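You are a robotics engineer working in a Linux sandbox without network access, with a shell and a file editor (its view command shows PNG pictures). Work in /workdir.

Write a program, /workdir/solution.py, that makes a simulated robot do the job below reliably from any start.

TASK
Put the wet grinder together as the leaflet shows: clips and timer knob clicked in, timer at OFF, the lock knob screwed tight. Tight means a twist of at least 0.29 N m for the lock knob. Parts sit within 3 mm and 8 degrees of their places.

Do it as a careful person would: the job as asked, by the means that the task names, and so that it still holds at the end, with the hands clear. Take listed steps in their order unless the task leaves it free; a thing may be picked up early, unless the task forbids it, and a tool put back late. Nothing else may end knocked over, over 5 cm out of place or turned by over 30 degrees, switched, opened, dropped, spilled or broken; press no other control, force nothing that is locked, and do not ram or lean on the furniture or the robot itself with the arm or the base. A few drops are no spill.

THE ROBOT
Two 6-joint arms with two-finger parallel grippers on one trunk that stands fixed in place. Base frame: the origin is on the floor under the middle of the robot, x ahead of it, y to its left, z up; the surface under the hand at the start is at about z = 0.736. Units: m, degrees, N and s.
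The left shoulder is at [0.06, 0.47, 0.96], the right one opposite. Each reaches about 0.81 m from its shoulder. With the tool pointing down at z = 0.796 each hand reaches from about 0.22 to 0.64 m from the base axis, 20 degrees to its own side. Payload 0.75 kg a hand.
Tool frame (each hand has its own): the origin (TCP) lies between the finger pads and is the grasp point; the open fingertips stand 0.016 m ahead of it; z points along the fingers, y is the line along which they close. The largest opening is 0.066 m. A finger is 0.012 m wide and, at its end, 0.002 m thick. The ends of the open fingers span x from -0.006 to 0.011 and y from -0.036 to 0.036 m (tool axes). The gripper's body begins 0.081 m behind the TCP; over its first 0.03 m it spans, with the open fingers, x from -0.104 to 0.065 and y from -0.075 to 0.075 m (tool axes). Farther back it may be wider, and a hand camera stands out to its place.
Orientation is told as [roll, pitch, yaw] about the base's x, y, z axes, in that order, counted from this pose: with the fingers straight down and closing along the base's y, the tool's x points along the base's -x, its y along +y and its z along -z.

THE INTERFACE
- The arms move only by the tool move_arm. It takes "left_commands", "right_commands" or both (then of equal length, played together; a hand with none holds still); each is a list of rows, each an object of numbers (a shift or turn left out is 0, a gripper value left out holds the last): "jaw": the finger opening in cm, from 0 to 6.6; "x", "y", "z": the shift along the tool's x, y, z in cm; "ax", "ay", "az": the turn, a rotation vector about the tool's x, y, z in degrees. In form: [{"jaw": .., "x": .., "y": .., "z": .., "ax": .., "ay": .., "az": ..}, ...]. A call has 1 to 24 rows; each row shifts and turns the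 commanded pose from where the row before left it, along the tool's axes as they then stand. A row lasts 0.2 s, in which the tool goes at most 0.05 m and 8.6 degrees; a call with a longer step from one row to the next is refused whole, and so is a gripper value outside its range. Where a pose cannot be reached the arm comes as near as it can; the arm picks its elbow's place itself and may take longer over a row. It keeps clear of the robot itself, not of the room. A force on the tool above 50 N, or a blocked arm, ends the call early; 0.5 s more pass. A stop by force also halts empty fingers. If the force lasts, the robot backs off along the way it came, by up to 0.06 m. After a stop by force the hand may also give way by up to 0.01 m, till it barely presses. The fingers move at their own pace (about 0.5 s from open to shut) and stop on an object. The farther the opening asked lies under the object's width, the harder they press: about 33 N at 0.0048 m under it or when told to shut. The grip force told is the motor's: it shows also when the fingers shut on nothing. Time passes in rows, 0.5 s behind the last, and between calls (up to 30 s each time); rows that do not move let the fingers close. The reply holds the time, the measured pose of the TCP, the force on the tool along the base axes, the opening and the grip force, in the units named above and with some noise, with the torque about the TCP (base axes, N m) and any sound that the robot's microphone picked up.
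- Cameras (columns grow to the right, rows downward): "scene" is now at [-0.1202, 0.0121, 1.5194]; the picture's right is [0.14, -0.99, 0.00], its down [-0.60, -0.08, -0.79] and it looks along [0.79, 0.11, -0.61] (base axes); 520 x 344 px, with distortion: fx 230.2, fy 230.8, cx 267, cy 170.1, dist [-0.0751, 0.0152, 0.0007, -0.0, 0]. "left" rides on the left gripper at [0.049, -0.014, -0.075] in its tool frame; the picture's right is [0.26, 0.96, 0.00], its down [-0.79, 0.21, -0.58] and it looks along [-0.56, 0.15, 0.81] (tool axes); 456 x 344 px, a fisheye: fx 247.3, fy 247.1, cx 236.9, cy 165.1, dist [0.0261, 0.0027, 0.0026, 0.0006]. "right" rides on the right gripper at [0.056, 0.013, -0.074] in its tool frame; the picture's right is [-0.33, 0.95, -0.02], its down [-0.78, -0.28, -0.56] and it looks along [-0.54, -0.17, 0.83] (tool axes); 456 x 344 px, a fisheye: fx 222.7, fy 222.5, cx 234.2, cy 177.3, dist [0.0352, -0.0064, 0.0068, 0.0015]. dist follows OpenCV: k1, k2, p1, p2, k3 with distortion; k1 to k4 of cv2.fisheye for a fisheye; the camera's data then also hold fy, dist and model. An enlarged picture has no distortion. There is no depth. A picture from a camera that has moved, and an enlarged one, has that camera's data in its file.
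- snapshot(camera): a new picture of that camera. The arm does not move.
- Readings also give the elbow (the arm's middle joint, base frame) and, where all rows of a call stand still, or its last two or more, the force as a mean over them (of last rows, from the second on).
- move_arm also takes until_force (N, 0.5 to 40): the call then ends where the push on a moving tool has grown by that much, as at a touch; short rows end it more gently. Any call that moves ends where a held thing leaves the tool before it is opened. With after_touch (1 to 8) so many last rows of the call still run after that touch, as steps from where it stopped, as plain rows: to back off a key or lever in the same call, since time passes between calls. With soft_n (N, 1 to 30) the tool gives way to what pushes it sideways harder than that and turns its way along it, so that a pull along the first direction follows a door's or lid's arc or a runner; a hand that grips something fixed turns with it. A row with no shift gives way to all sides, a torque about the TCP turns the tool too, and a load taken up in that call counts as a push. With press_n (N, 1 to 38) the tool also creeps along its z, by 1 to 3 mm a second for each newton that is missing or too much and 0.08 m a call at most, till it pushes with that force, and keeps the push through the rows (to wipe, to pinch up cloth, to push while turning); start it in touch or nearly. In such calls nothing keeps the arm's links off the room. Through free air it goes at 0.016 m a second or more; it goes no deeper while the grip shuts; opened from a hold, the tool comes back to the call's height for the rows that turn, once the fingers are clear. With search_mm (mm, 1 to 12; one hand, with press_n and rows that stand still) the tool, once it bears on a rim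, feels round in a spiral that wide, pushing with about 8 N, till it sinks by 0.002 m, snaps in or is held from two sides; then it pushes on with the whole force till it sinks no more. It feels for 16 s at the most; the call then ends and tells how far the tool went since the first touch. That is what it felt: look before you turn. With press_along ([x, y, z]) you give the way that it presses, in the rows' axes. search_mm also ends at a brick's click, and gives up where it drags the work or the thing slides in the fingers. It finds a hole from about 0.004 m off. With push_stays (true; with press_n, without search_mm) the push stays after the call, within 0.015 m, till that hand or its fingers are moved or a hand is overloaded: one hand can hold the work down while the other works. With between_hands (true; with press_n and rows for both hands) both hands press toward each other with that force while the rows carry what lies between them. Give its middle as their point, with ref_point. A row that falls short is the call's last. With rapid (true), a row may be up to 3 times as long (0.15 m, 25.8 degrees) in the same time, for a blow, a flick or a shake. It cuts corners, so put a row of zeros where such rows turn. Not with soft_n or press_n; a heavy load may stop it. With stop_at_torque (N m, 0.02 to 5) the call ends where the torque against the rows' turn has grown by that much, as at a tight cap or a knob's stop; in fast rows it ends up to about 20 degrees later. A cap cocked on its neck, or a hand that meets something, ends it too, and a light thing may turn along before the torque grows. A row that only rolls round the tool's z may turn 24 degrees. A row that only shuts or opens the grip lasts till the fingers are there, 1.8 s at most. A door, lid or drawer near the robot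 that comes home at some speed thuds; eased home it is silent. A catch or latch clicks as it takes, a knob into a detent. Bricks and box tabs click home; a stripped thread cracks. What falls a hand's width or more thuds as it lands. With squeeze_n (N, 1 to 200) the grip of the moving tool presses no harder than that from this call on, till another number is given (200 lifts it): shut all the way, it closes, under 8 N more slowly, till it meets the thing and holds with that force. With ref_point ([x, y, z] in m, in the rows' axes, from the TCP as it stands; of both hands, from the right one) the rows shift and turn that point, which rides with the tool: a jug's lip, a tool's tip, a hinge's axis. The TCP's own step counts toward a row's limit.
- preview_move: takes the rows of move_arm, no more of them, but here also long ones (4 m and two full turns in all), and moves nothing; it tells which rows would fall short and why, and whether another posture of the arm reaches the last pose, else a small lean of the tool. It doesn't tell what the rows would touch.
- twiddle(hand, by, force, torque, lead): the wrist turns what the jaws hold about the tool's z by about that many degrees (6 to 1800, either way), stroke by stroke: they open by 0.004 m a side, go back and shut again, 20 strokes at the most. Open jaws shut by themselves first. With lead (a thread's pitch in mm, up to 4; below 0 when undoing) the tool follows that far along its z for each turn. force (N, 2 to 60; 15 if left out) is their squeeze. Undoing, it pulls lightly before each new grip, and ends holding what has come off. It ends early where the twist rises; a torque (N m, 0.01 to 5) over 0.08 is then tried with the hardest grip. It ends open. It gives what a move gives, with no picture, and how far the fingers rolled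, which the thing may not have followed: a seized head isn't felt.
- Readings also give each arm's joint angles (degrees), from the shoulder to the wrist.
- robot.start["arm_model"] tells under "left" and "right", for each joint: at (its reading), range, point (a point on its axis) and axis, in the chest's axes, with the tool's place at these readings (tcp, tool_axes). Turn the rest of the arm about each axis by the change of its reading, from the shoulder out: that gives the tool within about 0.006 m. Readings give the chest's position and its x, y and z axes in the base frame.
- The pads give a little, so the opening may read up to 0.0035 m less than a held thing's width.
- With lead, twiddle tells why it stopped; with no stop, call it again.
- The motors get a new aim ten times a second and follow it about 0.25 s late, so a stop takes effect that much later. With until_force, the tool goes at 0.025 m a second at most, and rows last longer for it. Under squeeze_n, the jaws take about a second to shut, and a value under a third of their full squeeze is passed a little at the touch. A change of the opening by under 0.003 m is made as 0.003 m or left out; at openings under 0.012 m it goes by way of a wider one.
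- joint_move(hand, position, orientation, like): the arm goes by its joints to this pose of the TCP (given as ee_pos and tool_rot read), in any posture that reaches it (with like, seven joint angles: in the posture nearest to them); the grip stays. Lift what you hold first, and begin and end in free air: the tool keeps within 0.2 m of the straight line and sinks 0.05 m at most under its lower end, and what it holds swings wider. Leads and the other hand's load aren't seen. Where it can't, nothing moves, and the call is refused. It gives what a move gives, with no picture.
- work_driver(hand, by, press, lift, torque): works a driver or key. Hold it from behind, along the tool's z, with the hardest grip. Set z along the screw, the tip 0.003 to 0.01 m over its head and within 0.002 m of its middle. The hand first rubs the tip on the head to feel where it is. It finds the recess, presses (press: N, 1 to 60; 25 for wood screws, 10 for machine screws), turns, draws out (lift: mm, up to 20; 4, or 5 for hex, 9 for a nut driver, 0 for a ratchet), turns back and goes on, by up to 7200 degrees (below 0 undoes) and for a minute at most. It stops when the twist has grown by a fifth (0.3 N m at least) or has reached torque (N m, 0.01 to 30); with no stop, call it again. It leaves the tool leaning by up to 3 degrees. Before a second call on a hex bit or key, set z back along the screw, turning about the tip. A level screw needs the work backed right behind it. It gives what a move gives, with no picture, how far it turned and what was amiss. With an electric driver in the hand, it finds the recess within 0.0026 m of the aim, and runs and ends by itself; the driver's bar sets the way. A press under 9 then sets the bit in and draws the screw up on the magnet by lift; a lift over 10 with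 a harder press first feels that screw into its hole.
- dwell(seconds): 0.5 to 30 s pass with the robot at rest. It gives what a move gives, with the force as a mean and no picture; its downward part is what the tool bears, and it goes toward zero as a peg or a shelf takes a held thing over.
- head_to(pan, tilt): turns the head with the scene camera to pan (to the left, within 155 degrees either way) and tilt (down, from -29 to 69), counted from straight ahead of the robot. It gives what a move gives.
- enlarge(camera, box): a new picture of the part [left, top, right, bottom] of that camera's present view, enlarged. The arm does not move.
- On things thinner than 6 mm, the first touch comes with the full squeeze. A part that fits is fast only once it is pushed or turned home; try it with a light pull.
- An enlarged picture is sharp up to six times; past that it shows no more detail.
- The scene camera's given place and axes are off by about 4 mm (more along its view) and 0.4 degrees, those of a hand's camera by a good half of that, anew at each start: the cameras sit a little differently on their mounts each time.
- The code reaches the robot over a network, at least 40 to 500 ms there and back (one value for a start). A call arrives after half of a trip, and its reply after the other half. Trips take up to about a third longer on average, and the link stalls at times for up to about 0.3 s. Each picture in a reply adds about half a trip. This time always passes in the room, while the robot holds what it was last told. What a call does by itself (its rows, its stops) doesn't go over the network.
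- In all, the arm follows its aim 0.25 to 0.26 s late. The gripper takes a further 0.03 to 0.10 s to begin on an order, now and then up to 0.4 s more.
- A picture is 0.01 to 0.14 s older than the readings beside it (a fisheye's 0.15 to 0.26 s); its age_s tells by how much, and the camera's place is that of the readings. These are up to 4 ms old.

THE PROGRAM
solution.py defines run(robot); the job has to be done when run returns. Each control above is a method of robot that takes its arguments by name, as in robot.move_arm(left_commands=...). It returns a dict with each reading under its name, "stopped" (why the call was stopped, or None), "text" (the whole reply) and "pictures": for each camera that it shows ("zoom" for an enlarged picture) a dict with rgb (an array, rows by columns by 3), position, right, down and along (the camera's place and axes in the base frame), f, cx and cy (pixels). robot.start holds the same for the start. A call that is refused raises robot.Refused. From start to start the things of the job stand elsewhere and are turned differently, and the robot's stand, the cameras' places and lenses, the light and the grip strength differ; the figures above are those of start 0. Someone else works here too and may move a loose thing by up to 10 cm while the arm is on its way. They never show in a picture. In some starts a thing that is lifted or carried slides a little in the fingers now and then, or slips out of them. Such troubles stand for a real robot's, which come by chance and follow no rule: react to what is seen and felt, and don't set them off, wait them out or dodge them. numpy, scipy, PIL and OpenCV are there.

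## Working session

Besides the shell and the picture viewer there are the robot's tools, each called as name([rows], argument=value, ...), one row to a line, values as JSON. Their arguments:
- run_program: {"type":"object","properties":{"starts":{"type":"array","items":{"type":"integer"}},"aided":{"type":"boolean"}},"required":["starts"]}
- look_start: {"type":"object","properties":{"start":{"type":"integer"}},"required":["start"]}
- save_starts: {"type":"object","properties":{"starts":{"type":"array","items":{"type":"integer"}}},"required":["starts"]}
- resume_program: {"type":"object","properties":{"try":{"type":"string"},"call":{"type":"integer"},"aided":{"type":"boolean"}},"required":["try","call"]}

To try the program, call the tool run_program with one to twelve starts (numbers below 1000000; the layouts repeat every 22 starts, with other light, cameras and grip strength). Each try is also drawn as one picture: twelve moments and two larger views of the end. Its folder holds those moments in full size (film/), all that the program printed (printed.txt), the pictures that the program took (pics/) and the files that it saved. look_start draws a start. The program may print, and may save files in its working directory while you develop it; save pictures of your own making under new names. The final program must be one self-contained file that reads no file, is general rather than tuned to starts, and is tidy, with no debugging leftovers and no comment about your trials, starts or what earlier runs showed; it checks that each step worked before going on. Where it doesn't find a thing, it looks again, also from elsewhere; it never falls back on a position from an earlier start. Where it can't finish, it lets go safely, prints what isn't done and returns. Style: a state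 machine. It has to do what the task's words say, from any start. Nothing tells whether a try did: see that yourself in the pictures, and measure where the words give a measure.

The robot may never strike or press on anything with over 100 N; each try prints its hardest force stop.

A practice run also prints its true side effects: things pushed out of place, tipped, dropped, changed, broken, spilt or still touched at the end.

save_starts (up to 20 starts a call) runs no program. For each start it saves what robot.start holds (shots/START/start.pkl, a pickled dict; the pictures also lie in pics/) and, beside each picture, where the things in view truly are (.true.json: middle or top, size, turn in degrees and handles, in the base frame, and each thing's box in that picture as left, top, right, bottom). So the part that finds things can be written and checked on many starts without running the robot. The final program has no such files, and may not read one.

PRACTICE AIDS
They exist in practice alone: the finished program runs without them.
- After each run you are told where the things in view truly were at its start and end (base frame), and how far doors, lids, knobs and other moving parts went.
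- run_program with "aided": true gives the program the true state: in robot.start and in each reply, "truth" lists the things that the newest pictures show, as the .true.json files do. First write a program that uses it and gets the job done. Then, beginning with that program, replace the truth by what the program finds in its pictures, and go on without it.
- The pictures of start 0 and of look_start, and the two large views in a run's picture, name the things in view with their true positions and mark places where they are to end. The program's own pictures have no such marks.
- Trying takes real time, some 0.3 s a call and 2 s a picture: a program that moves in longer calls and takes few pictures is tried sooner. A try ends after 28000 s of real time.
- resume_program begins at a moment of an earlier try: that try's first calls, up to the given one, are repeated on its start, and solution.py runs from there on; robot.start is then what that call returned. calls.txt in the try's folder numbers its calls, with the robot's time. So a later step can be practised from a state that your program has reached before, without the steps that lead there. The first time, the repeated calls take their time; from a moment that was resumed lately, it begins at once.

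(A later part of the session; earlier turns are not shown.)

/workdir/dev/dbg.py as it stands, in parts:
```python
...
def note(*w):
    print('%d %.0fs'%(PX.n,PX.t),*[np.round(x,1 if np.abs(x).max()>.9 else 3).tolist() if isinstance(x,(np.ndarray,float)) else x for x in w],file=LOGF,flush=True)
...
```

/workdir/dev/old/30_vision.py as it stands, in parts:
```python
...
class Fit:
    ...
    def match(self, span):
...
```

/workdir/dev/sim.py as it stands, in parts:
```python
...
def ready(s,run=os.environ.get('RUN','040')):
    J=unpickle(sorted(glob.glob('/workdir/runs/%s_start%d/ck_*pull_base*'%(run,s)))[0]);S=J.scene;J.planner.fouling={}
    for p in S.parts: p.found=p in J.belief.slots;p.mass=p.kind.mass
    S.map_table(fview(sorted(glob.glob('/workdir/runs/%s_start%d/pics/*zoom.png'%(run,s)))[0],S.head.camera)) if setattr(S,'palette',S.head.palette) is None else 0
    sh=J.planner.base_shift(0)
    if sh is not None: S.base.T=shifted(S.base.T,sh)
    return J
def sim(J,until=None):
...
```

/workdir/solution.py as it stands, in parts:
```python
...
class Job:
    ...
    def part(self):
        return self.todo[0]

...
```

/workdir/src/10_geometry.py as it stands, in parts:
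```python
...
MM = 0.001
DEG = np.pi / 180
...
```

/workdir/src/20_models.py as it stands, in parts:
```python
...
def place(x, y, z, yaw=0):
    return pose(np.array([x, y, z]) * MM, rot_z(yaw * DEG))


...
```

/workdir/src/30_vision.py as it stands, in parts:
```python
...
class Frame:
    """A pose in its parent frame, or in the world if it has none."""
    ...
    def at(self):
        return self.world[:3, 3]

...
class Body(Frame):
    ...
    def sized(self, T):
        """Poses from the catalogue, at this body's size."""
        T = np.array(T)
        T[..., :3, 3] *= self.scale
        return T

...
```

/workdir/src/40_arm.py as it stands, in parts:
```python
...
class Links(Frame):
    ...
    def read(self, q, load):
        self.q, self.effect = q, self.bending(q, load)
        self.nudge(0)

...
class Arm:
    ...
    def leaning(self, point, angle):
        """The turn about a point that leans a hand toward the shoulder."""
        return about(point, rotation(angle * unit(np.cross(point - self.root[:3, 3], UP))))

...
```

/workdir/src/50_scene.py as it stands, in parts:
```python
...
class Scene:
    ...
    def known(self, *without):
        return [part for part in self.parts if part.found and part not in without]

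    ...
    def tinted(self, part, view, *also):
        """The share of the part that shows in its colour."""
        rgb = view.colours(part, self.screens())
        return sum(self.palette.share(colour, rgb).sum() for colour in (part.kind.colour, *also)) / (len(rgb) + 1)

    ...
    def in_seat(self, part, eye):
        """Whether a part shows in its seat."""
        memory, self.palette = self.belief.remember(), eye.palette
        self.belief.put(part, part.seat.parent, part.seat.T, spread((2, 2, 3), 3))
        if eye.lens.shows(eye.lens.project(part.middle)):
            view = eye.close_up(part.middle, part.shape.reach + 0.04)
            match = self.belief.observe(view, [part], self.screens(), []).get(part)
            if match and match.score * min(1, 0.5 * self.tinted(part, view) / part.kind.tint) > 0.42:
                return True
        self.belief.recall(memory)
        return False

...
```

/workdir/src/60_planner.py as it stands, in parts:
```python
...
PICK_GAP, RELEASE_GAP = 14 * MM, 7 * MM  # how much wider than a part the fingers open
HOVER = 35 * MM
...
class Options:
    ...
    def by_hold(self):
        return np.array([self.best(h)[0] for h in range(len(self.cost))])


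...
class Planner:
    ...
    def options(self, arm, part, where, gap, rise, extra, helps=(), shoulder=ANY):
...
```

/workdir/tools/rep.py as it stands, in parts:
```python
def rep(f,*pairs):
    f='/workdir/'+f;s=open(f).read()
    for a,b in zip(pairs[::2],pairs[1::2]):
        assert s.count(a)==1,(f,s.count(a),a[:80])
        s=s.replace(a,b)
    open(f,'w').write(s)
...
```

```bash
cd /workdir && cat src/40_arm.py; cat dev/off.py; cat tools/simall.sh; cat dev/dbg.py
```

```text
# ---------------------------------------------------------------- the arms

class Trouble(Exception):
    """A step did not work."""


UPPER_ARM = np.array([0.05955, 0, 0.3])
FOREARM, WRIST = 0.3, 0.1997
LOWEST = np.array([-150, -100, 26, -165, 11, -170]) * DEG  # the wrist stays bent: straight, it may flip
HIGHEST = np.array([150, 68, 150, 165, 122, 170]) * DEG
STIFFNESS = np.array([2.6, 4.6, 4.6, 4.6, 4.6, 4.6]) / DEG  # N m per radian
GENTLE = np.array([1.2, 0.65, 1.0, 3.0, 2.0, 3.0]) * DEG  # the joints' steps per row under a heavy load
LIGHT, HEAVY = 0.2, 0.75  # kg
FINGERS_DOWN = np.diag([-1.0, 1.0, -1.0])


def tool_pose(p, heading, tilt):
    return pose(p, rot_z(heading) @ rot_y(np.pi - tilt))


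def forward(q):
    """The tool's pose from the shoulder, and the twists that the joints give it."""
    waist = rot_z(q[0])
    elbow = waist @ rot_y(q[1]) @ UPPER_ARM
    forearm = waist @ rot_y(q[1] + q[2]) @ rot_z(q[3])
    wrist = elbow + FOREARM * forearm[:, 2]
    R = forearm @ rot_y(q[4]) @ rot_z(q[5])
    p = wrist + WRIST * R[:, 2]
    axes = np.array([UP, waist[:, 1], waist[:, 1], forearm[:, 2], forearm[:, 1], R[:, 2]])
    pivots = np.array([0 * p, 0 * p, elbow, wrist, wrist, wrist])
    return pose(p, R), np.vstack([np.cross(axes, p - pivots).T, axes.T])


def backward(T):
    """Joint angles for any number of tool poses from the shoulder."""
    x, y, z = np.moveaxis(T[..., :3, 3] - WRIST * T[..., :3, 2], -1, 0)
    upper, kink = np.linalg.norm(UPPER_ARM), np.arctan2(UPPER_ARM[0], UPPER_ARM[2])
    bend = np.arccos(np.clip((x * x + y * y + z * z - upper ** 2 - FOREARM ** 2) / (2 * upper * FOREARM), -1, 1))
    q1, q3 = np.arctan2(y, x), bend + kink
    q2 = np.arctan2(np.hypot(x, y), z) - np.arctan2(FOREARM * np.sin(bend), upper + FOREARM * np.cos(bend)) - kink
    c1, s1, c3, s3 = (f(a)[..., None] for a in (q1, q2 + q3) for f in (np.cos, np.sin))
    out, side, up = c1 * T[..., 0, :] + s1 * T[..., 1, :], c1 * T[..., 1, :] - s1 * T[..., 0, :], T[..., 2, :]
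    under, along = c3 * out - s3 * up, s3 * out + c3 * up
    q4, q6 = np.arctan2(side[..., 2], under[..., 2]), np.arctan2(along[..., 1], -along[..., 0])
    return np.stack([q1, q2, q3, q4, np.arccos(np.clip(along[..., 2], -1, 1)), q6], -1)


def leeway(q):
    """How far the nearest joint is from the end of its range."""
    return np.minimum(q - LOWEST, HIGHEST - q).min(-1)


def sag(q, way, load):
    """How far the soft joints come to rest from their aim after moving the given way."""
    weight = 6.1 * np.sin(q[1] + 11.2 * DEG) + 3.7 * np.sin(q[1] + q[2]) + 0.2
    moment = -load * forward(q)[1][2]
    give = np.array([0, 0.175 * weight + 0.15, 0.33, 0, 0.03, 0]) + moment * [0, 2.33, 1.75, 3, 3, 3]
    friction = np.array([0.15, 0.085 * weight + 0.55 + 0.72 * moment[1], 0.43, 0.15, 0.22, 0.22])
    return (give - way * friction) * DEG


def eased(count):
    """Shares of a way for so many rows, slower at both ends."""
    pace = np.minimum(np.minimum(np.arange(count), np.arange(count)[::-1]) + 1, 2.5)
    return np.cumsum(pace) / pace.sum()


class Links(Frame):
    """The arm from shoulder to tool. Its unknowns are the joints' offsets and their give under load."""
    size = 9

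    def __init__(self, parent):
        super().__init__(parent=parent)
        self.errors = np.zeros(self.size)
        self.read(np.zeros(6), 0.0)

    @staticmethod
    def bending(q, load):
        """What each unknown adds to the joint angles."""
        levers = -forward(q)[1][2]
        torque = 9.8 * load * levers + [0, 14, 11, 0, 3.5, 0] * levers - [0, 6, 4, 0, 0, 0]
        return np.c_[np.eye(6), np.diag(torque)[:, [1, 2, 4]]]

    def read(self, q, load):
        self.q, self.effect = q, self.bending(q, load)
        self.nudge(0)

    def basis(self):
        return self.twists

    def nudge(self, change):
        self.errors = self.errors + change
        self.T, twists = forward(self.q + self.effect @ self.errors)
        self.twists = twists @ self.effect


class Arm:
    """One arm: where its hand truly is, and moves that allow for its soft joints."""

    def __init__(self, robot, side, belief):
        self.robot, self.side, self.belief = robot, side, belief
        self.sign = 1 if side == "left" else -1
        self.root = pose((0.06, self.sign * 0.47, 0.96))
        self.shoulder, self.tool, self.hand, self.grip, self.camera = (Frame() for _ in range(5))
        self.links = Links(self.shoulder)
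        mount = inverse(self.told_pose(robot.start)) @ camera_pose(robot.start["pictures"][side])
        belief.put(self.shoulder, None, self.root, spread(2.5, 0.2))
        belief.loosen(self.links, np.array([1.0, 1.0, 1.0, 2.0, 2.0, 2.0, 0.1, 0.1, 0.4]) * DEG)
        belief.put(self.tool, self.links, np.eye(4), spread(1.5, (0.7, 0.7, 2.0)))
        belief.put(self.hand, self.tool, np.eye(4), spread(0.5, 0.12))
        belief.put(self.grip, self.hand, pose(FINGERTIP), spread(0, 0))
        belief.put(self.camera, self.hand, mount, spread(2.3, 0.23))
        self.fingers = [Body(FINGERS[s], parent=self.hand) for s in (-1, 1)]
        self.palm = Body(palm_shape(mount[:3, 3]), parent=self.hand)
        self.held = None
        self.spent = False  # whether the shoulder may be too weak to lift what is held
        self.snapped = False  # whether the last sound of a push fit was that of going home
        self.aim = None  # the pose that the robot was last told, while that is known exactly
        self.bias = np.zeros((3, 6))  # what the joints sag beyond the rule, by their way: none, up, down
        self.take(robot.start)

    # readings

    def told_pose(self, reply):
        R = Rotation.from_euler("xyz", reply[self.side + "_tool_rot"], degrees=True).as_matrix()
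        return pose(reply[self.side + "_ee_pos"], R @ FINGERS_DOWN)

    @property
    def load(self):
        return self.held.mass if self.held else 0.0

    @property
    def stretched(self):
        """Below this angle of the elbow, it strains the arm when shoulder and elbow work against each other."""
        return (55 + 12 * self.load if self.load > LIGHT else 52) * DEG

    def take(self, reply):
        q = np.radians(reply[self.side + "_joint angles"])[[0, 1, 3, 4, 5, 6]]
        q[[0, 3, 5]] *= -self.sign
        T, twists = forward(q)
        scaled = twists / spread(1, 1)[:, None]
        miss = difference(self.told_pose(reply), self.root @ T) / spread(1, 1)
        self.q = q + np.linalg.solve(scaled.T @ scaled + np.eye(6) / DEG ** 2, scaled.T @ miss)
        keep = np.exp(-np.abs(self.q - self.links.q).max() / (15 * DEG))
        self.links.read(self.q, self.load)
        self.hand.T = nudged(np.eye(4), keep * difference(self.hand.T, np.eye(4)))
        self.belief.loosen(self.hand, spread(0.6, 0.15) * (1 + self.load) * np.sqrt(1 - keep ** 2), keep)
        self.reply, self.width = reply, reply[self.side + "_gripper_width"]
        self.force, self.torque = np.array(reply[self.side + "_contact_force"]), np.array(reply[self.side + "_moment"])
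        for finger, s in zip(self.fingers, (-1, 1)):
            finger.T = pose((0, s * self.width / 2, 0))

    def joints(self, poses):
        """The joint readings at which the hand truly has these poses."""
        T = inverse(self.shoulder.T) @ poses @ inverse(self.tool.T @ self.hand.T)
        q = backward(T)
        return q - (self.links.bending(q, self.load) if q.ndim == 1 else self.links.effect) @ self.links.errors

    def pose_at(self, q):
        return self.shoulder.T @ forward(q + self.links.effect @ self.links.errors)[0] @ self.tool.T @ self.hand.T

    def tip(self, T):
        """Where the fingertips are, or what they hold, when the hand has a pose."""
        return apply(T, self.held.seen_from(self.hand)[:3, 3] if self.held else FINGERTIP)

    def leaning(self, point, angle):
        """The turn about a point that leans a hand toward the shoulder."""
        return about(point, rotation(angle * unit(np.cross(point - self.root[:3, 3], UP))))

    def leaned(self, T, elbow=LOWEST[2], shoulder=np.inf):
        """The pose, leaned about its tip as far as the arm's length demands."""
        lean = self.leaning(self.tip(T), 0.3 * DEG)
        for _ in range(100):
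            q = self.joints(T)
            if q[2] > elbow and (q[1] < shoulder or q[2] > self.stretched):
                break
            T = lean @ T
        return T

    def above(self, T, height):
        """The pose raised, and leaned so far that the shoulder goes up with a stretched elbow, or stays where it is if spent."""
        if self.held and self.spent:
            return self.spared(self.leaned(shifted(T, height * UP), 28 * DEG), 5 * height)
        shoulder = self.joints(T)[1] - 0.5 * height if height > MM else np.inf
        return self.leaned(shifted(T, height * UP), 28 * DEG, shoulder)

    def spared(self, T, more=0.0):
        """The pose, leaned outward a little about a weighty load so that the shoulder need not lift it."""
        lean = self.leaning(self.tip(T), -0.1 * DEG)
        for _ in range(int(10 + 30 * self.load + 10 * more / DEG) * (self.load > LIGHT)):
            q = self.joints(T)
            if q[1] > self.q[1] or q[2] < 28 * DEG:
                break
            T = lean @ T
        return T

    def swayed(self, T, shift):
        """The pose with its tip shifted; under a weighty load, by the wrist alone."""
        wrist = apply(T, -WRIST * UP)
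        lever = self.tip(T) - wrist
        return about(wrist, rotation(np.cross(lever, shift) / (lever @ lever))) @ T if self.load > LIGHT else shifted(T, shift)

    # commands

    def jump(self, q):
        """Goes to a posture by a move that tells the robot its aim anew."""
        aim = self.root @ forward(q)[0]
        angles = Rotation.from_matrix(aim[:3, :3] @ FINGERS_DOWN).as_euler("xyz", degrees=True)
        self.aim, like = None, np.degrees(np.insert(q * [-self.sign, 1, 1, -self.sign, 1, -self.sign], 2, 0))
        self.take(self.robot.joint_move(hand=self.side, position=aim[:3, 3].tolist(), orientation=angles.tolist(),
                                        like=like.tolist()))
        self.check_stop()
        self.aim = aim

    def check_stop(self):
        if self.reply["stopped"] or "out of reach" in self.reply["text"]:
            raise Trouble(f"the {self.side} arm was stopped: {self.reply['stopped'] or 'out of reach'}")

    def rows_to(self, aim, least):
        twist = difference(aim, self.aim)
        count = int(max(np.linalg.norm(twist[:3]) / 0.049, np.linalg.norm(twist[3:]) / (8.5 * DEG), least)) + 1
        rows = []
        for _ in range(count):
            step = self.aim[:3, :3].T @ twist.reshape(2, 3).T / count
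            rows.append(dict(zip(("x", "y", "z", "ax", "ay", "az"), np.r_[step[:, 0] * 100, step[:, 1] / DEG].tolist())))
            self.aim = nudged(self.aim, twist / count)
        return rows

    def send(self, rows, **how):
        aim, self.aim = self.aim, None
        for k in range(0, len(rows), 24):
            self.take(self.robot.move_arm(**{self.side + "_commands": rows[k:k + 24]}, **how))
            for sound in re.findall(r"\b(snap|pop)\b", self.reply["text"].partition("heard")[2]):
                self.snapped = sound == "snap"
            self.check_stop()
        self.aim = aim

    def aim_for(self, q, way, force=0.0):
        torque = np.broadcast_to(force, 3) @ forward(q)[1][:3]
        return q - sag(q, way, self.load) - self.bias[way, range(6)] + (torque + 0.16 * way * np.abs(torque)) / STIFFNESS

    def follow(self, postures, force=0.0, jaw=None, jaw_row=0, free=True, gentle=False, **how):
        """Goes through joint postures, one for each row, pushing with a force on top of carrying the load.

        Where the way was free, the miss at its end corrects later moves.
        """
        rows, last, way = [], self.q, np.zeros(6, int)
        if self.aim is None:
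            self.jump(self.aim_for(last, way))
        for q, push in zip(postures, np.broadcast_to(force, (len(postures), 3))):
            moving = np.abs(q - last) > np.array([0.03, 0.08, 0.08, 0.15, 0.1, 0.2]) * DEG
            least = np.abs((q - last) / GENTLE).max() * (gentle or self.load > HEAVY)
            way, last = np.where(moving, np.sign(q - last).astype(int), way), np.where(moving, q, last)
            if moving[1] != moving[2] and q[2] < self.stretched - 5 * DEG:
                way[1:3] = way[1 + moving[2]]
            rows += self.rows_to(self.root @ forward(self.aim_for(q, way, push))[0], least)
        if jaw is not None:
            rows[jaw_row]["jaw"] = float(np.clip(jaw * 100, 0, 6.6))
        self.send(rows, **how)
        if free:
            miss = np.clip(self.q - postures[-1], -0.6 * DEG, 0.6 * DEG)
            self.bias += 0.25 * miss * np.where(np.array([0, 1, -1])[:, None] == way, 1, 0.4)

    def line(self, goal, step):
        """Postures along the straight way of the hand to a pose."""
        twist = difference(goal, self.hand.world)
        count = int(max(np.linalg.norm(twist[:3]) / step, np.linalg.norm(twist[3:]) / (6 * DEG)) + 1.9)
        return np.array([self.joints(nudged(self.hand.world, share * twist)) for share in eased(count)])

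    def slide(self, goal, step=12 * MM, **how):
        self.trace(self.line(goal, step), **how)

    def trace(self, postures, **how):
        if leeway(postures).min() < -3 * DEG or np.abs(np.diff(np.vstack([self.q, postures]), axis=0)).max() > 1.5:
            raise Trouble(f"the {self.side} arm does not reach that far")
        self.follow(postures, **how)

    def push(self, postures, force, **how):
        """Moves in touch with something; a stop by force or torque only ends the move."""
        try:
            self.trace(postures, force=force, free=False, **how)
        except Trouble as trouble:
            note(str(trouble)[:80])
            if self.aim is not None:
                raise

    def relax(self, **how):
        self.follow(np.array([self.q] * 2), free=False, **how)

    def set_jaw(self, width, **how):
        self.send([{"jaw": float(np.clip(width * 100, 0, 6.6))}], **how)

    def cloud(self, width):
        """Points on the hand at an opening, and the room that each needs."""
        points = np.vstack([FINGERS[s].cloud(5 * MM) + [0, s * width / 2, 0] for s in (-1, 1)]
                           + [self.palm.shape.cloud(11 * MM)])
        return points, MM + 0.1 * (FINGERTIP[2] - points[:, 2])
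import glob
for f in sorted(glob.glob('/workdir/src/*.py'))+['/workdir/dev/hook.py','/workdir/dev/dbg.py']: exec(compile(open(f).read(),f,'exec'))
def note(*w): print(*w)
def ck(run,n): return unpickle(sorted(glob.glob('/workdir/runs/%s/ck_%s*'%(run,n)))[-1])
import json
from PIL import Image
def fview(f,camera):
    d=json.load(open(f[:-3]+'json'));d['rgb']=np.array(Image.open(f).convert('RGB'));return View(d,camera)
export OMP_NUM_THREADS=1
python dev/sim.py 0 1 2 3 4 5 > /tmp/a.txt 2>&1 &  python dev/sim.py 6 7 8 9 10 11 > /tmp/b.txt 2>&1; wait; cat /tmp/a.txt /tmp/b.txt
class Proxy:
    def __init__(s,robot): s.r=robot;s.n=0;s.t=0;s.truth=None;s.log=[]
    def __getstate__(s): return dict(n=s.n,t=s.t,truth=None,log=[])
    def __setstate__(s,d): s.__dict__.update(d)
    def __getattr__(s,k):
        a=getattr(s.__dict__['r'],k)
        if k in('start','Refused'): return a
        def f(**kw):
            s.n+=1;r=a(**kw);s.t=r.get('time_s',s.t)
            if r.get('pictures'): s.truth=r.get('truth')
            s.log.append((s.n,k,kw,{x:y for x,y in r.items() if x!='pictures'}))
            x=[l for l in r['text'].splitlines() if any(w in l.lower() for w in('sound','heard','click','thud','crack'))]
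            if x: note('SOUND',x)
            return r
        return f
PX=None;LOGF=None;NP=[0];JOB=None
def note(*w):
    print('%d %.0fs'%(PX.n,PX.t),*[np.round(x,1 if np.abs(x).max()>.9 else 3).tolist() if isinstance(x,(np.ndarray,float)) else x for x in w],file=LOGF,flush=True)
_ob=Belief.observe
def _observe(self,view,bodies,others,*a,**k):
    m=_ob(self,view,bodies,others,*a,**k);p=JOB.todo[0] if JOB.todo else None
    cv2.imwrite('v%03d.jpg'%PX.n,overlay(view,list(m)+(JOB.arm.fingers if JOB.arm else []),others,label=' '*22+'%s %s'%(JOB.now,p and p.name)))
    pickle.dump(dict(lens={k:v for k,v in vars(view).items() if k in('focus','centre','lens','dist')},cam=view.camera.world,scale=self.scale,truth=PX.truth,state=JOB.now,side=JOB.arm and JOB.arm.side,hand=JOB.arm and JOB.arm.hand.world,width=JOB.arm and JOB.arm.width,
        bodies=[(JOB.scene.parts.index(b),b.name,b.world,getattr(b.parent,'name','grip'),m[b].score if b in m else None) for b in bodies]),open('w%03d.pkl'%PX.n,'wb'))
    s=' '.join('%s:%.2f/%d'%(b.name[:4],x.score,x.count) for b,x in m.items() if b in(p,JOB.scene.base,JOB.scene.cradle) or x.score<.4)
    e=''
    for b in m:
        T=[b.middle-t['centre'] for t in PX.truth or [] if TRUE.get(t['name'])==b.name]
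        if T and b in(p,JOB.scene.base): e+=' %s%s'%(b.name[:4],(min(T,key=np.linalg.norm)*1000).round(1).tolist())
    note('  look',len(m),s,e);return m
Belief.observe=_observe
class Done(Exception): pass
def tr(name,near):
    return min([t for t in PX.truth if TRUE.get(t['name'])==name],key=lambda t:np.linalg.norm(near-t['centre']))
def save(self,name):
    class Pk(pickle.Pickler):
        def persistent_id(s,o):
            if isinstance(o,type) and globals().get(o.__name__) is o and o.__module__==Job.__module__: return o.__name__
            return SHAPES.get(id(o))
    with open('ck_%03d_%s_%s.pkl'%(PX.n,self.now,name.split()[0]),'wb') as f: Pk(f).dump(self)
def _step(self,state):
    self.now=state.__name__;name=self.todo[0].name if self.todo else '-'
    note('==',self.now,name,'cpu %.0f'%time.process_time())
    save(self,name)
    if STOP(self.now,name): raise Done
    try: return state()
    except Trouble as t: note('TROUBLE',t);raise
Job.step=_step
View.__getstate__=lambda s:{k:v for k,v in vars(s).items() if k not in('rgb','tone','fields','raw')}
KINDS=catalogue();catalogue=lambda:KINDS
SHAPES={**{id(k):('kind',i) for i,k in enumerate(KINDS)},**{id(k.shape):('shape',i) for i,k in enumerate(KINDS)},**{id(v):('finger',i) for i,v in FINGERS.items()}}
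STOP=lambda state,part:False
RESUME=None;AFTER=None
def unpickle(path):
    class Up(pickle.Unpickler):
        def persistent_load(s,i): return globals()[i] if isinstance(i,str) else FINGERS[i[1]] if i[0]=='finger' else KINDS[i[1]] if i[0]=='kind' else KINDS[i[1]].shape
    J=Up(open(path,'rb')).load();J.planner.fouling={}
    if hasattr(J,'upright') and not hasattr(J,'drag'):
        J.stage=J.choose;J.drag=12.;J.rounds=J.presses=0;J.bearing=J.upright;J.scene.sides={a:J.scene.table.at+(.57,a.sign*.29,0) for a in J.arms}
        for p in J.scene.parts: p.done=p not in J.todo;p.fast=False
        for a in J.arms: a.snapped=False;J.scene.eyes[a].palette=Palette()
    return J
def run(robot):
    global PX,LOGF,JOB
    LOGF=open('log.txt','w')
    try:
        if RESUME and robot.start.get('time_s',1)>0:
            JOB=unpickle(RESUME);PX=JOB.robot;PX.r=robot
            AFTER(JOB) if AFTER else JOB.run(getattr(JOB,JOB.now))
        else:
            pickle.dump(robot.start,open('start.pkl','wb'));PX=Proxy(robot);JOB=Job(PX);JOB.run()
    except Done: pass
    except Exception: print(traceback.format_exc()[-900:])
    save(JOB,'END');pickle.dump(PX.log,open('calls.pkl','wb'));print('left:',[p.name for p in JOB.todo][:1])
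Arm.spent=False;Part.handled=False;Planner.failed=[]
Part.lost_at_seat=False;Job.retries=0
```

```bash
cd /workdir && cat src/20_models.py
```

```text
# ---------------------------------------------------------------- the gripper

FINGERTIP = np.array([2.3, 0, 17.1]) * MM
WIDEST = 66 * MM

FINGERS = {s: Shape(loft((17.1, -2.6, 7.2, s * 0.2, s * 1.4), (-35, -21.2, 17.3, s * 5.5, s * 24.7)),
                    loft((-35, -21.2, 17.3, s * 5.5, s * 24.7), (-62, -31, 20, s * 6.5, s * 24.7),
                         (-78, -31, 20, s * 6.5, s * 24.7), drawn=False),
                    Round(6.2, 24.7, 22, at=(12.9, 0, -62.7), axes=rot_x(-s * np.pi / 2), drawn=False))
           for s in (-1, 1)}


def palm_shape(camera):
    """The gripper behind its fingers, with the hand camera that stands out to the given place."""
    x, y, z = camera / MM
    bracket = loft((-92, -106, -100, -24, 24), (-108, -114, -56, -24, 24), (-140, -114, -30, -24, 24), drawn=False)
    return Shape(bracket, *[box(*sides, drawn=False) for sides in (
        (-40, 24, -76, 76, -108, -81), (-60, 30, -30, 30, -160, -108), (-40, 40, -45, 45, -240, -160),
        (24, x + 20, y - 20, y + 20, z - 24, z + 14))])


DECK = Shape(box(-300, 185, -620, 620, 400, 845, drawn=False))


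# ---------------------------------------------------------------- the grinder

BASE_TOP, SHAFT_TIP, BOARD = 81.8, 215.7, 10.0
SHAFT = np.outer(np.arange(SHAFT_TIP - 3, BASE_TOP, -8), UP) * MM
STUB = (-120.2, -63.4, BASE_TOP)
DRUM_FLOOR = 13.0
TOPS = {"base": BASE_TOP, "drum": DRUM_FLOOR, "cover": 9.0}  # the levels on parts at which other things can lie
ACROSS = rot_y(np.pi / 2)


def base_shape():
    return Shape(cushion(-155.3, 112.3, 117.5, 41, [(57.5, 0), (78, 0), (79.9, 0.5), (81.3, 1.9), (BASE_TOP, 3.8)]),
                 cushion(-157.7, 114.7, 120, 43.5, [(0, 0), (55, 0)], drawn=False),
                 Round(BASE_TOP, 200, 5.6), Round(200, 202.6, 5.6, 3.5), Round(202.6, SHAFT_TIP - 1.2, 3.5),
                 Round(SHAFT_TIP - 1.2, SHAFT_TIP, 3.5, 2.5),
                 Round(0, 0.5, 7.3, at=STUB), Round(0.5, 8.3, 2.7, at=STUB), Round(8.3, 9.3, 2.7, 1.7, at=STUB))


def drum_shape():
    return Shape(Round(0, DRUM_FLOOR, 93.7, bore=6.8), Round(DRUM_FLOOR, 86, 93.7, bore=90.9), 
                 Round(86, 88, 95.7, bore=90.9), Round(DRUM_FLOOR, 47.5, 11.9, bore=6.8))


def cradle_shape():
    solids = [box(-14.5, 14.5, -14.5, 14.5, 38, 43.5), Round(43.5, 63, 12.6, bore=6.2)]
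    for s in (-1, 1):
        y = s * 45.2
        solids += [box(-76, 76, s * 30.2, s * 35.2, 0, 6.9), box(-11.6, 11.6, s * 35.2, s * 55.8, 0, 6.9),
                   loft((6.9, -5.8, 5.8, y - 3.9, y + 3.9), (30.6, -5.8, 5.8, y - 3.9, y + 3.9),
                        (32.3, -5.1, 5.1, y - 3.1, y + 3.1))]
        for x0, x1, top in ((s * 70.3, s * 76, 37.8), (s * 14.5, s * 20.2, 43.5)):
            prong = [(5.4, 6.9), (5.4, top - 4), (6.6, top), (13.5, top), (18.9, 6.9)]
            solids += [box(x0, x1, -30.2, 30.2, 0, 6.9), box(x0, x1, -5.4, 5.4, 6.9, 12.8)]
            solids += [Block([(x, t * y, z) for x in (x0, x1) for y, z in prong]) for t in (-1, 1)]
    return Shape(*solids)


def stone_shape():
    return Shape(Round(-19.8, 19.8, 27.9, axes=ACROSS), Round(-22.1, -19.8, 25.6, 27.9, axes=ACROSS),
                 Round(19.8, 22.1, 27.9, 25.6, axes=ACROSS), Round(-30, 30, 4.8, axes=ACROSS))


def clip_shape():
    return Shape(box(-4.6, 4.6, -12.4, 12.4, 11.6, 22.8),
                 loft((0, -2.4, 2.4, -4.1, 4.1), (1.5, -2.4, 2.4, -5, 5), (11.6, -2.4, 2.4, -5, 5)))


def wiper_shape():
    return Shape(box(-8.1, -4.1, -10, 10, 0, 42.1), box(4.1, 8.1, -10, 10, 0, 42.1),
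                 box(-4.1, 4.1, -10, -6.1, 0, 42.1), box(-4.1, 4.1, 6.1, 10, 0, 42.1),
                 box(8.1, 42, -1.7, 1.7, 0, 33.9), box(8.1, 24, -7.5, 7.5, 0, 2.5))


def lock_shape():
    return Shape(Round(0, 14.7, 10.7), Round(14.7, 26.2, 19.6), Round(26.2, 28, 19.6, 13.8))


def cover_shape():
    return Shape(Round(0, 6.5, 89, bore=86, drawn=False), Round(6.5, 9, 96.2, bore=23.4), Round(9, 25, 26.5, bore=23.4))


def timer_shape():
    return Shape(Round(0, 10.4, 16.8), box(-15.4, 15.4, -5.3, 5.3, 10.4, 24.2), box(2.7, 13.5, -1.3, 1.3, 24.2, 24.4))


def ring_shape(radius, height):
    return Shape(Round(0, height, radius, bore=6.5))


class Hold:
    """The pose of a hand on a part: the fingers close on a point and lean about the line along which they close."""

    def __init__(self, point, width, lean, across=0, depth=5.5, cost=0.0):
        R = rot_z(across * DEG) @ rot_y(np.pi - lean * DEG)
        beyond = max(3.0, depth - 4 * abs(np.sin(lean * DEG))) * MM
        self.point, self.width = np.array(point) * MM, width * MM
        self.T = pose(self.point + R @ (beyond * UP - FINGERTIP), R)
        self.cost = cost + (lean / 40) ** 2


def holds(point, width, lean, step=5, **how):
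    return [Hold(point, width, a, **how) for a in np.arange(-lean, lean + 1, step)]


def clip_holds():
    """Holds on the ends of a clip's head; the slanting ones stay clear of what the clip may lie on."""
    slanting = [(a, np.cos(a * DEG), np.sin(a * DEG)) for a in (*range(8, 33, 4), *range(50, 131, 10))]
    return holds((0, 0, 19.5), 24.9, 16, 4, depth=4.5) + [
        Hold((s * (min(3.6 - 4.9 * abs(cos), 2.6) - 3 * sin), 0, 17.2 + 3.8 * cos), 24.9, s * a, depth=3,
             cost=20 * (a > 32))
        for a, cos, sin in slanting for s in (-1, 1)]


CLIP_PRESSES = [Hold((np.clip(a, -3, 3), 0, 27.6), 0, a, depth=3, cost=(a / 4) ** 2) for a in range(-8, 9, 2)]
KNOB_PRESSES = [Hold((0, 0, 31), 0, a, across, depth=3) for a in range(-40, 41, 10) for across in range(0, 360, 30)]


def turns(count, about_axis=rot_z):
    return [pose(R=about_axis(2 * np.pi * k / count)) for k in range(count)]


def place(x, y, z, yaw=0):
    return pose(np.array([x, y, z]) * MM, rot_z(yaw * DEG))


class Kind:
    """What is known of a kind of part before it is seen.

    alike: turns that leave it unchanged; rests: its other ways of lying; on, seats: where it belongs;
    entry: the height (mm) over its seat at which it first meets what takes it;
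    slack: the height (mm) from which it slides home by itself;
    proud: how high (mm) it may stand before it is pressed or screwed home; mass: in kg;
    tint: the share of it that surely shows in its colour, which is small where it mirrors its surroundings.
    """

    def __init__(self, name, shape, colour, alike, grips=(), on=None, seats=(), entry=0.0, rests=(), slack=0.0, proud=0.0,
                 mass=0.02, tint=0.4):
        self.name, self.shape, self.colour, self.alike = name, shape, colour, np.array(alike)
        self.holds, self.on, self.seats, self.entry, self.mass = list(grips), on, seats, entry * MM, mass
        self.rests, self.slack, self.proud, self.tint = [np.eye(3)] + list(rests), slack * MM, proud, tint

    def period(self, rest):
        """The turn about the vertical, in degrees, after which it lies as before."""
        return next(a for a in (10, 180, 360) if np.isclose(rest @ self.alike[:, :3, :3], rot_z(a * DEG) @ rest).all((1, 2)).any())


def ring(name, colour, radius, height, level, grip, rests=(), **more):
    return Kind(name, ring_shape(radius, height), colour, turns(36) + [about(height / 2 * MM * UP, rot_x(np.pi)) @ T for T in turns(36)],
                holds((0, 0, grip), 2 * radius, 60 if not rests else 90), "base", [place(0, 0, level)],
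                SHAFT_TIP - level, rests, **more)


def catalogue():
    """The kinds of parts in the order of the leaflet."""
    sideways = [rot_x(np.pi / 2), rot_x(-np.pi / 2)]
    return [
        Kind("base", base_shape(), "white", turns(1), 
             [h for a in range(0, 360, 15) for h in holds((0, 0, BASE_TOP + 18), 11.2, 70, across=a, depth=14)], mass=2.5),
        ring("coupling", "dark", 25.6, 11.5, BASE_TOP, 8.0),
        Kind("drum", drum_shape(), "grey", turns(36), holds((0, 0, 41), 23.8, 40, 2.5, depth=10), "base",
             [place(0, 0, 93.3)], SHAFT_TIP - 93.3, mass=1.4),
        ring("collar", "blue", 11.5, 9.5, 141, 7.5),
        Kind("cradle", cradle_shape(), "white", turns(2),
             [h for a in range(0, 180, 10) for h in holds((0, 0, 55), 25.2, 50, across=a, depth=7)], "base",
             [place(0, 0, 114.1, 90)], SHAFT_TIP - 150.5, mass=0.1),
        Kind("stone", stone_shape(), "grey", [a @ b for a in turns(2) for b in turns(90, rot_x)],
             holds((0, 0, 0), 55.8, 27, 3, depth=7), "cradle", [place(44.2, 0, 20), place(-44.2, 0, 20, 180)], 29,
             slack=10, mass=0.42),
        Kind("clip", clip_shape(), "yellow", turns(2), clip_holds(), "cradle",
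             [place(73, 0, 26.4), place(-73, 0, 26.4, 180)], 12, [ACROSS, rot_x(np.pi)], proud=4.5),
        Kind("wiper", wiper_shape(), "green", turns(1),
             [h for a in (0, 180) for h in holds((0, 0, 34), 20, 50, across=a, depth=9)], "cradle",
             [place(0, 45.2, 6.9, 90), place(0, -45.2, 6.9, -90)], 26, sideways + [rot_y(-np.pi / 2)], 10),
        ring("sleeve", "grey", 10.5, 19.2, 177.3, 12, [ACROSS], tint=0.18),
        ring("washer", "yellow", 16.2, 8.6, 196.5, 7.2),
        Kind("lock knob", lock_shape(), "dark", turns(36), holds((0, 0, 20), 39.2, 45, depth=7), "base",
             [place(0, 0, 205.1)], SHAFT_TIP - 205.1, proud=9),
        Kind("cover", cover_shape(), "white", turns(36), holds((0, 0, 18.5), 53, 50, depth=7), "base",
             [place(0, 0, 175)], 48, mass=0.1),
        Kind("timer knob", timer_shape(), "red", turns(1),
             [h for a in (0, 180) for h in holds((0, 0, 19), 10.6, 60, across=a)]
             + [h for a in (90, 270) for h in holds((0, 0, 19), 31, 60, across=a, cost=0.5)], "base",
             [place(STUB[0], STUB[1], BASE_TOP + 2.4)], 7, proud=4.5),
    ]
```

```bash
cd /workdir && cat > /tmp/t.py <<'E'
import os,sys
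os.environ['RUN']='042'
sys.argv=['x']
exec(open('/workdir/dev/sim.py').read())
J=ready(2);print(sim(J,'sleeve'))
S=J.scene;p=J.part;P=J.planner
print(p.name,p.at,[(q.name,q.at.round(3)) for q in S.known() if not q.done])
print(np.round(p.world,2))
own=np.array([h.cost for h in p.kind.holds])
for arm in J.arms:
    o=P.options(arm,p,p.world,PICK_GAP,HOVER,0*own,[(3,0,arm.leaning(p.at,12*DEG))])
    print(arm.side,np.round(o.cost.min(1),1));print(np.round(o.by_hold(),1))
    p.seat=Frame(p.sized(p.kind.seats)[0],S.base)
    o=P.options(arm,p,p.seat.world,RELEASE_GAP,p.entry+7*MM,own);print(np.round(o.by_hold(),1))
E
python /tmp/t.py; grep -n "sleeve" runs/043_start2/log.txt | head -20
```

```text
coup:r1.3/35 drum:l2.3/35 coll:r0.4/20 crad:r0.4/25 turnr-30 ston:r2.6/20(6s) turnr120 ston:r3.1/16 clip:r2.0/4 clip:r10.4/30>(10s) clip:r2.3/58 wipe:r1.8/35 wipe:r0.3/15
sleeve [0.502 0.431 0.733] [('sleeve', array([0.502, 0.431, 0.733])), ('washer', array([ 0.409, -0.272,  0.746])), ('lock knob', array([ 0.426, -0.415,  0.746])), ('cover', array([0.636, 0.306, 0.747])), ('timer knob', array([ 0.46 , -0.365,  0.746]))]
[[ 1.   -0.    0.    0.5 ]
 [ 0.    1.    0.    0.43]
 [-0.   -0.    1.    0.73]
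 [ 0.    0.    0.    1.  ]]
left [0.7 0.5 0.4 0.3 0.2 0.2 0.1 0.1 0.1 0.  0.  0.  0.  0.  0.  0.  0.  0.  0.  0.  0.  0.  0.1 0.2 0.4 0.5 0.5 0.6 0.6 0.6 0.7 0.7 0.8 0.9 1.1 1.4 0.7]
[   inf    inf    inf    inf    inf    inf    inf    inf    inf  159.9  313.8  607.   986.1 1027.8 1009.2  928.5  791.9  845.   990.7  938.2  792.   865.2  840.7  820.7  801.8  607.3  314.2  160.4
   60.9   32.2    inf    inf    inf    inf    inf    inf    inf]
[451.1 378.1 455.8 458.9  12.2   3.    2.6   2.2   1.8   1.5   1.2   1.    0.9   0.9   1.1   3.3   inf   inf   inf   inf   inf   1.8   0.3   0.4   0.6   0.8   1.    1.4   1.8   3.1  40.2  23.3  85.3
 366.5 448.5 365.  451.1]
right [inf inf inf inf inf inf inf inf inf inf inf inf inf inf inf inf inf inf inf inf inf inf inf inf inf inf inf inf inf inf inf inf inf inf inf inf inf]
[inf inf inf inf inf inf inf inf inf inf inf inf inf inf inf inf inf inf inf inf inf inf inf inf inf inf inf inf inf inf inf inf inf inf inf inf inf]
[451.2 378.1 455.8 458.9  12.3   3.    2.6   2.2   1.8   1.5   1.2   1.    0.9   0.8   0.9   1.8   inf   inf   inf   inf   inf   1.8   0.3   0.4   0.6   0.8   1.    1.3   1.8   2.7   7.4   7.1 238.6
 366.5 448.4 447.6 451.2]
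300:321 599s == choose sleeve cpu 91
301:321 599s == turn_cradle sleeve cpu 91
308:329 612s == choose sleeve cpu 93
309:329 612s plan sleeve left 0.356 19.9 False 0.0
310:329 612s == pick sleeve cpu 95
314:336 627s == carry sleeve cpu 95
315:337 632s == align sleeve cpu 96
318:341 637s == insert sleeve cpu 96
321:343 641s == release sleeve cpu 96
324:347 645s seated sleeve True [0.009, -0.239, -0.013, -0.019, -0.078, 0.26]
325:347 645s == choose sleeve cpu 98
326:347 645s == tick_off sleeve cpu 98
```

```bash
cd /workdir && PYTHONPATH=tools python - <<'E'
from rep import *
rep('src/20_models.py',"[place(0, 0, 175)], 48, mass=0.1)","[place(0, 0, 175)], 48, mass=0.1, tint=0.5)")
rep('src/50_scene.py',"""            if match and match.score * min(1, 0.5""","""            note("in seat", part.name, match and match.score, self.tinted(part, view))
            if match and match.score * min(1, 0.5""")
E
cat /tmp/x.py; cat tools/build.py; cat dev/hook.py | head -60; python tools/build.py dev/hook.py dev/dbg.py /tmp/x.py; python -m pyflakes solution.py | head; df -h /workdir | tail -1; du -sh runs
```

```text
STOP=lambda s,p:False
import glob,sys
s=''.join(open(f).read() for f in sorted(glob.glob('/workdir/src/*.py')))
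for f in sys.argv[1:]: s+='\n\n'+open(f).read()
open('/workdir/solution.py','w').write(s)
compile(s,'solution.py','exec');print(len(s.splitlines()),'lines')
import pickle,time,os,sys,traceback
np.set_printoptions(suppress=True,linewidth=200,precision=3)
def overlay(view,bodies,others,k=1.5,label=''):
    im=cv2.resize(cv2.cvtColor(view.raw,cv2.COLOR_RGB2BGR),None,fx=k,fy=k,interpolation=cv2.INTER_CUBIC)
    for b in bodies:
        _,uv,n=view.outline(b,others,gap=2.5)
        if len(uv):
            for p,s in zip((uv+.5)*k-.5,view.agreement(uv,n)): cv2.circle(im,(int(p[0]*8),int(p[1]*8)),6,(0,255,0) if s>.3 else (255,0,255),-1,cv2.LINE_AA,3)
    cv2.putText(im,label,(2,14),0,.5,(0,0,0),3);cv2.putText(im,label,(2,14),0,.5,(0,255,255))
    return im
_vi=View.__init__
def _vinit(self,picture,camera): _vi(self,picture,camera);self.raw=np.asarray(picture['rgb'],np.uint8)
View.__init__=_vinit
TRUE={'grinder motor base':'base','drive coupling':'coupling','grinder drum':'drum','seal collar':'collar','roller cradle':'cradle','roller stone':'stone','batter wiper':'wiper','thrust washer':'washer','drum cover':'cover','axle clip':'clip','lock knob':'lock knob','timer knob':'timer knob','pressure sleeve':'sleeve'}
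2650 lines
/dev/vda        252G  6.0G   76G   8% /
4.6G	runs
python3.13: No module named pyflakes
```

run_program(starts=[23,24,25,26,27,28,29,30,31,32,33,44], aided=true)

```text
start 23: the simulator could not run this start; take another

start 24: the simulator could not run this start; take another

start 25: the simulator could not run this start; take another

start 26: the simulator could not run this start; take another

start 27: the simulator could not run this start; take another

start 28: the simulator could not run this start; take another

start 29: the simulator could not run this start; take another

start 30: the simulator could not run this start; take another

start 31: the simulator could not run this start; take another

start 32: the simulator could not run this start; take another

start 33: the simulator could not run this start; take another

start 44: the simulator could not run this start; take another
```

```bash
cd /workdir; ls -lat runs | head -8; free -m; ps aux --sort=-%mem | head -5 | cut -c1-200
```

```text
total 828
drwxr-xr-x   4 agent agent  4096 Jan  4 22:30 044_start33
drwxr-xr-x   4 agent agent  4096 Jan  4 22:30 044_start27
drwxr-xr-x   4 agent agent  4096 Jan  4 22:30 044_start30
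drwxr-xr-x   4 agent agent  4096 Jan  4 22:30 044_start23
drwxr-xr-x   4 agent agent  4096 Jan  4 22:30 044_start24
drwxr-xr-x   4 agent agent  4096 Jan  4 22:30 044_start32
drwxr-xr-x   4 agent agent  4096 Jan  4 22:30 044_start25
               total        used        free      shared  buff/cache   available
Mem:            3984         374        3234          13         630        3610
Swap:              0           0           0
USER       PID %CPU %MEM    VSZ   RSS TTY      STAT START   TIME COMMAND
root         1  0.4  0.3  68552 15900 ?        S<Ll 12:15   2:31 /process_api --firecracker-init --addr 0.0.0.0:2024 --max-ws-buffer-size 32768 --block-local-connections --log-vsock-port 5002 --contro
agent      448  0.0  0.1   6408  5452 ?        Ss   12:15   0:01 bash /dev/fd/3
agent    11494  0.0  0.1   7112  4212 ?        R    22:31   0:00 ps aux --sort=-%mem
```

```bash
cd /workdir && for d in runs/044*; do echo $d $(ls $d | wc -l) $(ls $d/pics | wc -l); done; ls -la runs/044_start33 runs/044_start33/*/ | head -30; cat runs/044_start33/*.txt | head
```

```text
runs/044_start23 97 82
runs/044_start24 64 64
runs/044_start25 75 72
runs/044_start26 88 80
runs/044_start27 88 72
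runs/044_start28 69 62
runs/044_start29 77 88
runs/044_start30 88 80
runs/044_start31 77 74
runs/044_start32 106 118
runs/044_start33 89 88
runs/044_start44 60 62
runs/044_start33:
total 17236
drwxr-xr-x   4 agent agent    4096 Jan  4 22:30 .
drwxr-xr-x 107 agent agent    4096 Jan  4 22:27 ..
drwxr-xr-x   2 agent agent    4096 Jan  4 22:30 .link
-rw-r--r--   1 agent agent 1578532 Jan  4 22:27 ck_000_survey_coupling.pkl
-rw-r--r--   1 agent agent  369548 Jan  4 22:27 ck_013_calibrate_coupling.pkl
-rw-r--r--   1 agent agent  415171 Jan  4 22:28 ck_031_pull_base_coupling.pkl
-rw-r--r--   1 agent agent  426415 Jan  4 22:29 ck_056_choose_coupling.pkl
-rw-r--r--   1 agent agent  427541 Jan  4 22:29 ck_056_pick_coupling.pkl
-rw-r--r--   1 agent agent  426418 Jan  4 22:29 ck_056_pull_base_coupling.pkl
-rw-r--r--   1 agent agent  427545 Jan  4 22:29 ck_062_carry_coupling.pkl
-rw-r--r--   1 agent agent  427700 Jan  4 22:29 ck_063_align_coupling.pkl
-rw-r--r--   1 agent agent  427696 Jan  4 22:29 ck_067_insert_coupling.pkl
-rw-r--r--   1 agent agent  427711 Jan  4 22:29 ck_069_release_coupling.pkl
-rw-r--r--   1 agent agent  427696 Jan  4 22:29 ck_073_choose_coupling.pkl
-rw-r--r--   1 agent agent  427691 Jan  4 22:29 ck_073_choose_drum.pkl
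-rw-r--r--   1 agent agent  428509 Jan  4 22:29 ck_073_examine_drum.pkl
-rw-r--r--   1 agent agent  427702 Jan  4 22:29 ck_073_tick_off_coupling.pkl
-rw-r--r--   1 agent agent  428441 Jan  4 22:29 ck_075_recover_drum.pkl
-rw-r--r--   1 agent agent  428436 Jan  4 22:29 ck_079_choose_drum.pkl
-rw-r--r--   1 agent agent  428438 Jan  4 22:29 ck_079_find_drum.pkl
-rw-r--r--   1 agent agent  446099 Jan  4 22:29 ck_083_choose_drum.pkl
-rw-r--r--   1 agent agent  446087 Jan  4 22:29 ck_083_pick_drum.pkl
-rw-r--r--   1 agent agent  446178 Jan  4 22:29 ck_091_carry_drum.pkl
-rw-r--r--   1 agent agent  446170 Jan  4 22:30 ck_096_align_drum.pkl
-rw-r--r--   1 agent agent  446178 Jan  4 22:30 ck_102_insert_drum.pkl
-rw-r--r--   1 agent agent  446185 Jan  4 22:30 ck_104_release_drum.pkl
-rw-r--r--   1 agent agent  446158 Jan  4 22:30 ck_107_choose_collar.pkl
-rw-r--r--   1 agent agent  446163 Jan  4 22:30 ck_107_choose_drum.pkl
0 0s == survey coupling cpu 1
13 4s == calibrate coupling cpu 11
15 18s   look 3 base:0.76/38  base[0.6, -4.3, -3.8]
17 21s   look 3 base:0.50/60  base[0.1, -3.1, -1.8]
19 24s   look 3 base:0.87/40  base[-1.0, -1.8, -0.4]
21 28s   look 7 base:0.75/278 coup:0.90/55  base[-1.9, -1.7, -0.5] coup[-1.2, -2.6, 0.1]
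25 36s   look 13 base:0.89/67 coup:0.81/46 slee:0.12/32  base[-1.6, -1.4, -0.6] coup[-0.9, -2.4, -0.0]
27 39s   look 14 base:0.58/47 coup:0.88/77 slee:-0.01/16  base[-1.6, -1.4, -1.6] coup[-0.8, -2.4, -0.9]
29 42s   look 12 base:0.78/158 cove:0.34/38  base[-2.1, -1.2, -1.5]
31 46s   look 8 base:0.79/306 slee:0.01/32  base[-2.3, -0.7, -1.5]
```

```bash
cd /workdir && for d in runs/044*; do echo $d $(stat -c %y $d/log.txt | cut -c12-19) $(tail -1 $d/log.txt | cut -c1-90) $(ls $d | grep -v -e '^ck_' -e '^[vw][0-9]' | tr '\n' ' '); done; dmesg 2>&1 | tail -5; grep -h -e TROUBLE runs/044*/log.txt
```

```text
runs/044_start23 22:30:52 123 232s == carry cradle cpu 26 log.txt pics printed.txt solution.py start.pkl
runs/044_start24 22:30:52 91 168s == insert drum cpu 21 log.txt pics printed.txt solution.py start.pkl
runs/044_start25 22:30:51 103 194s == carry collar cpu 25 log.txt pics printed.txt solution.py start.pkl
runs/044_start26 22:30:50 119 220s == pick cradle cpu 29 log.txt pics printed.txt solution.py start.pkl
runs/044_start27 22:30:53 119 225s == carry cradle cpu 27 log.txt pics printed.txt solution.py start.pkl
runs/044_start28 22:30:48 93 196s == pick collar cpu 23 log.txt pics printed.txt solution.py start.pkl
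runs/044_start29 22:30:52 119 165s at grip [1.6, 1.4, 1.5] log.txt pics printed.txt solution.py start.pkl
runs/044_start30 22:30:53 113 227s == pick cradle cpu 28 log.txt pics printed.txt solution.py start.pkl
runs/044_start31 22:30:49 98 205s == carry collar cpu 23 log.txt pics printed.txt solution.py start.pkl
runs/044_start32 22:30:51 116 165s == recover drum cpu 26 log.txt pics printed.txt solution.py start.pkl
runs/044_start33 22:30:53 116 188s == carry collar cpu 26 log.txt pics printed.txt solution.py start.pkl
runs/044_start44 22:30:30 85 145s == carry drum cpu 21 log.txt pics printed.txt solution.py start.pkl
bash: line 679: dmesg: command not found
68 119s TROUBLE no good hold brings the drum to its place
66 122s TROUBLE no good hold brings the drum to its place
73 126s TROUBLE no good hold brings the drum to its place
80 134s TROUBLE no good hold brings the drum to its place
89 141s TROUBLE no good hold brings the drum to its place
98 149s TROUBLE no good hold brings the drum to its place
107 157s TROUBLE no good hold brings the drum to its place
116 165s TROUBLE no good hold brings the drum to its place
75 114s TROUBLE no good hold brings the drum to its place
```

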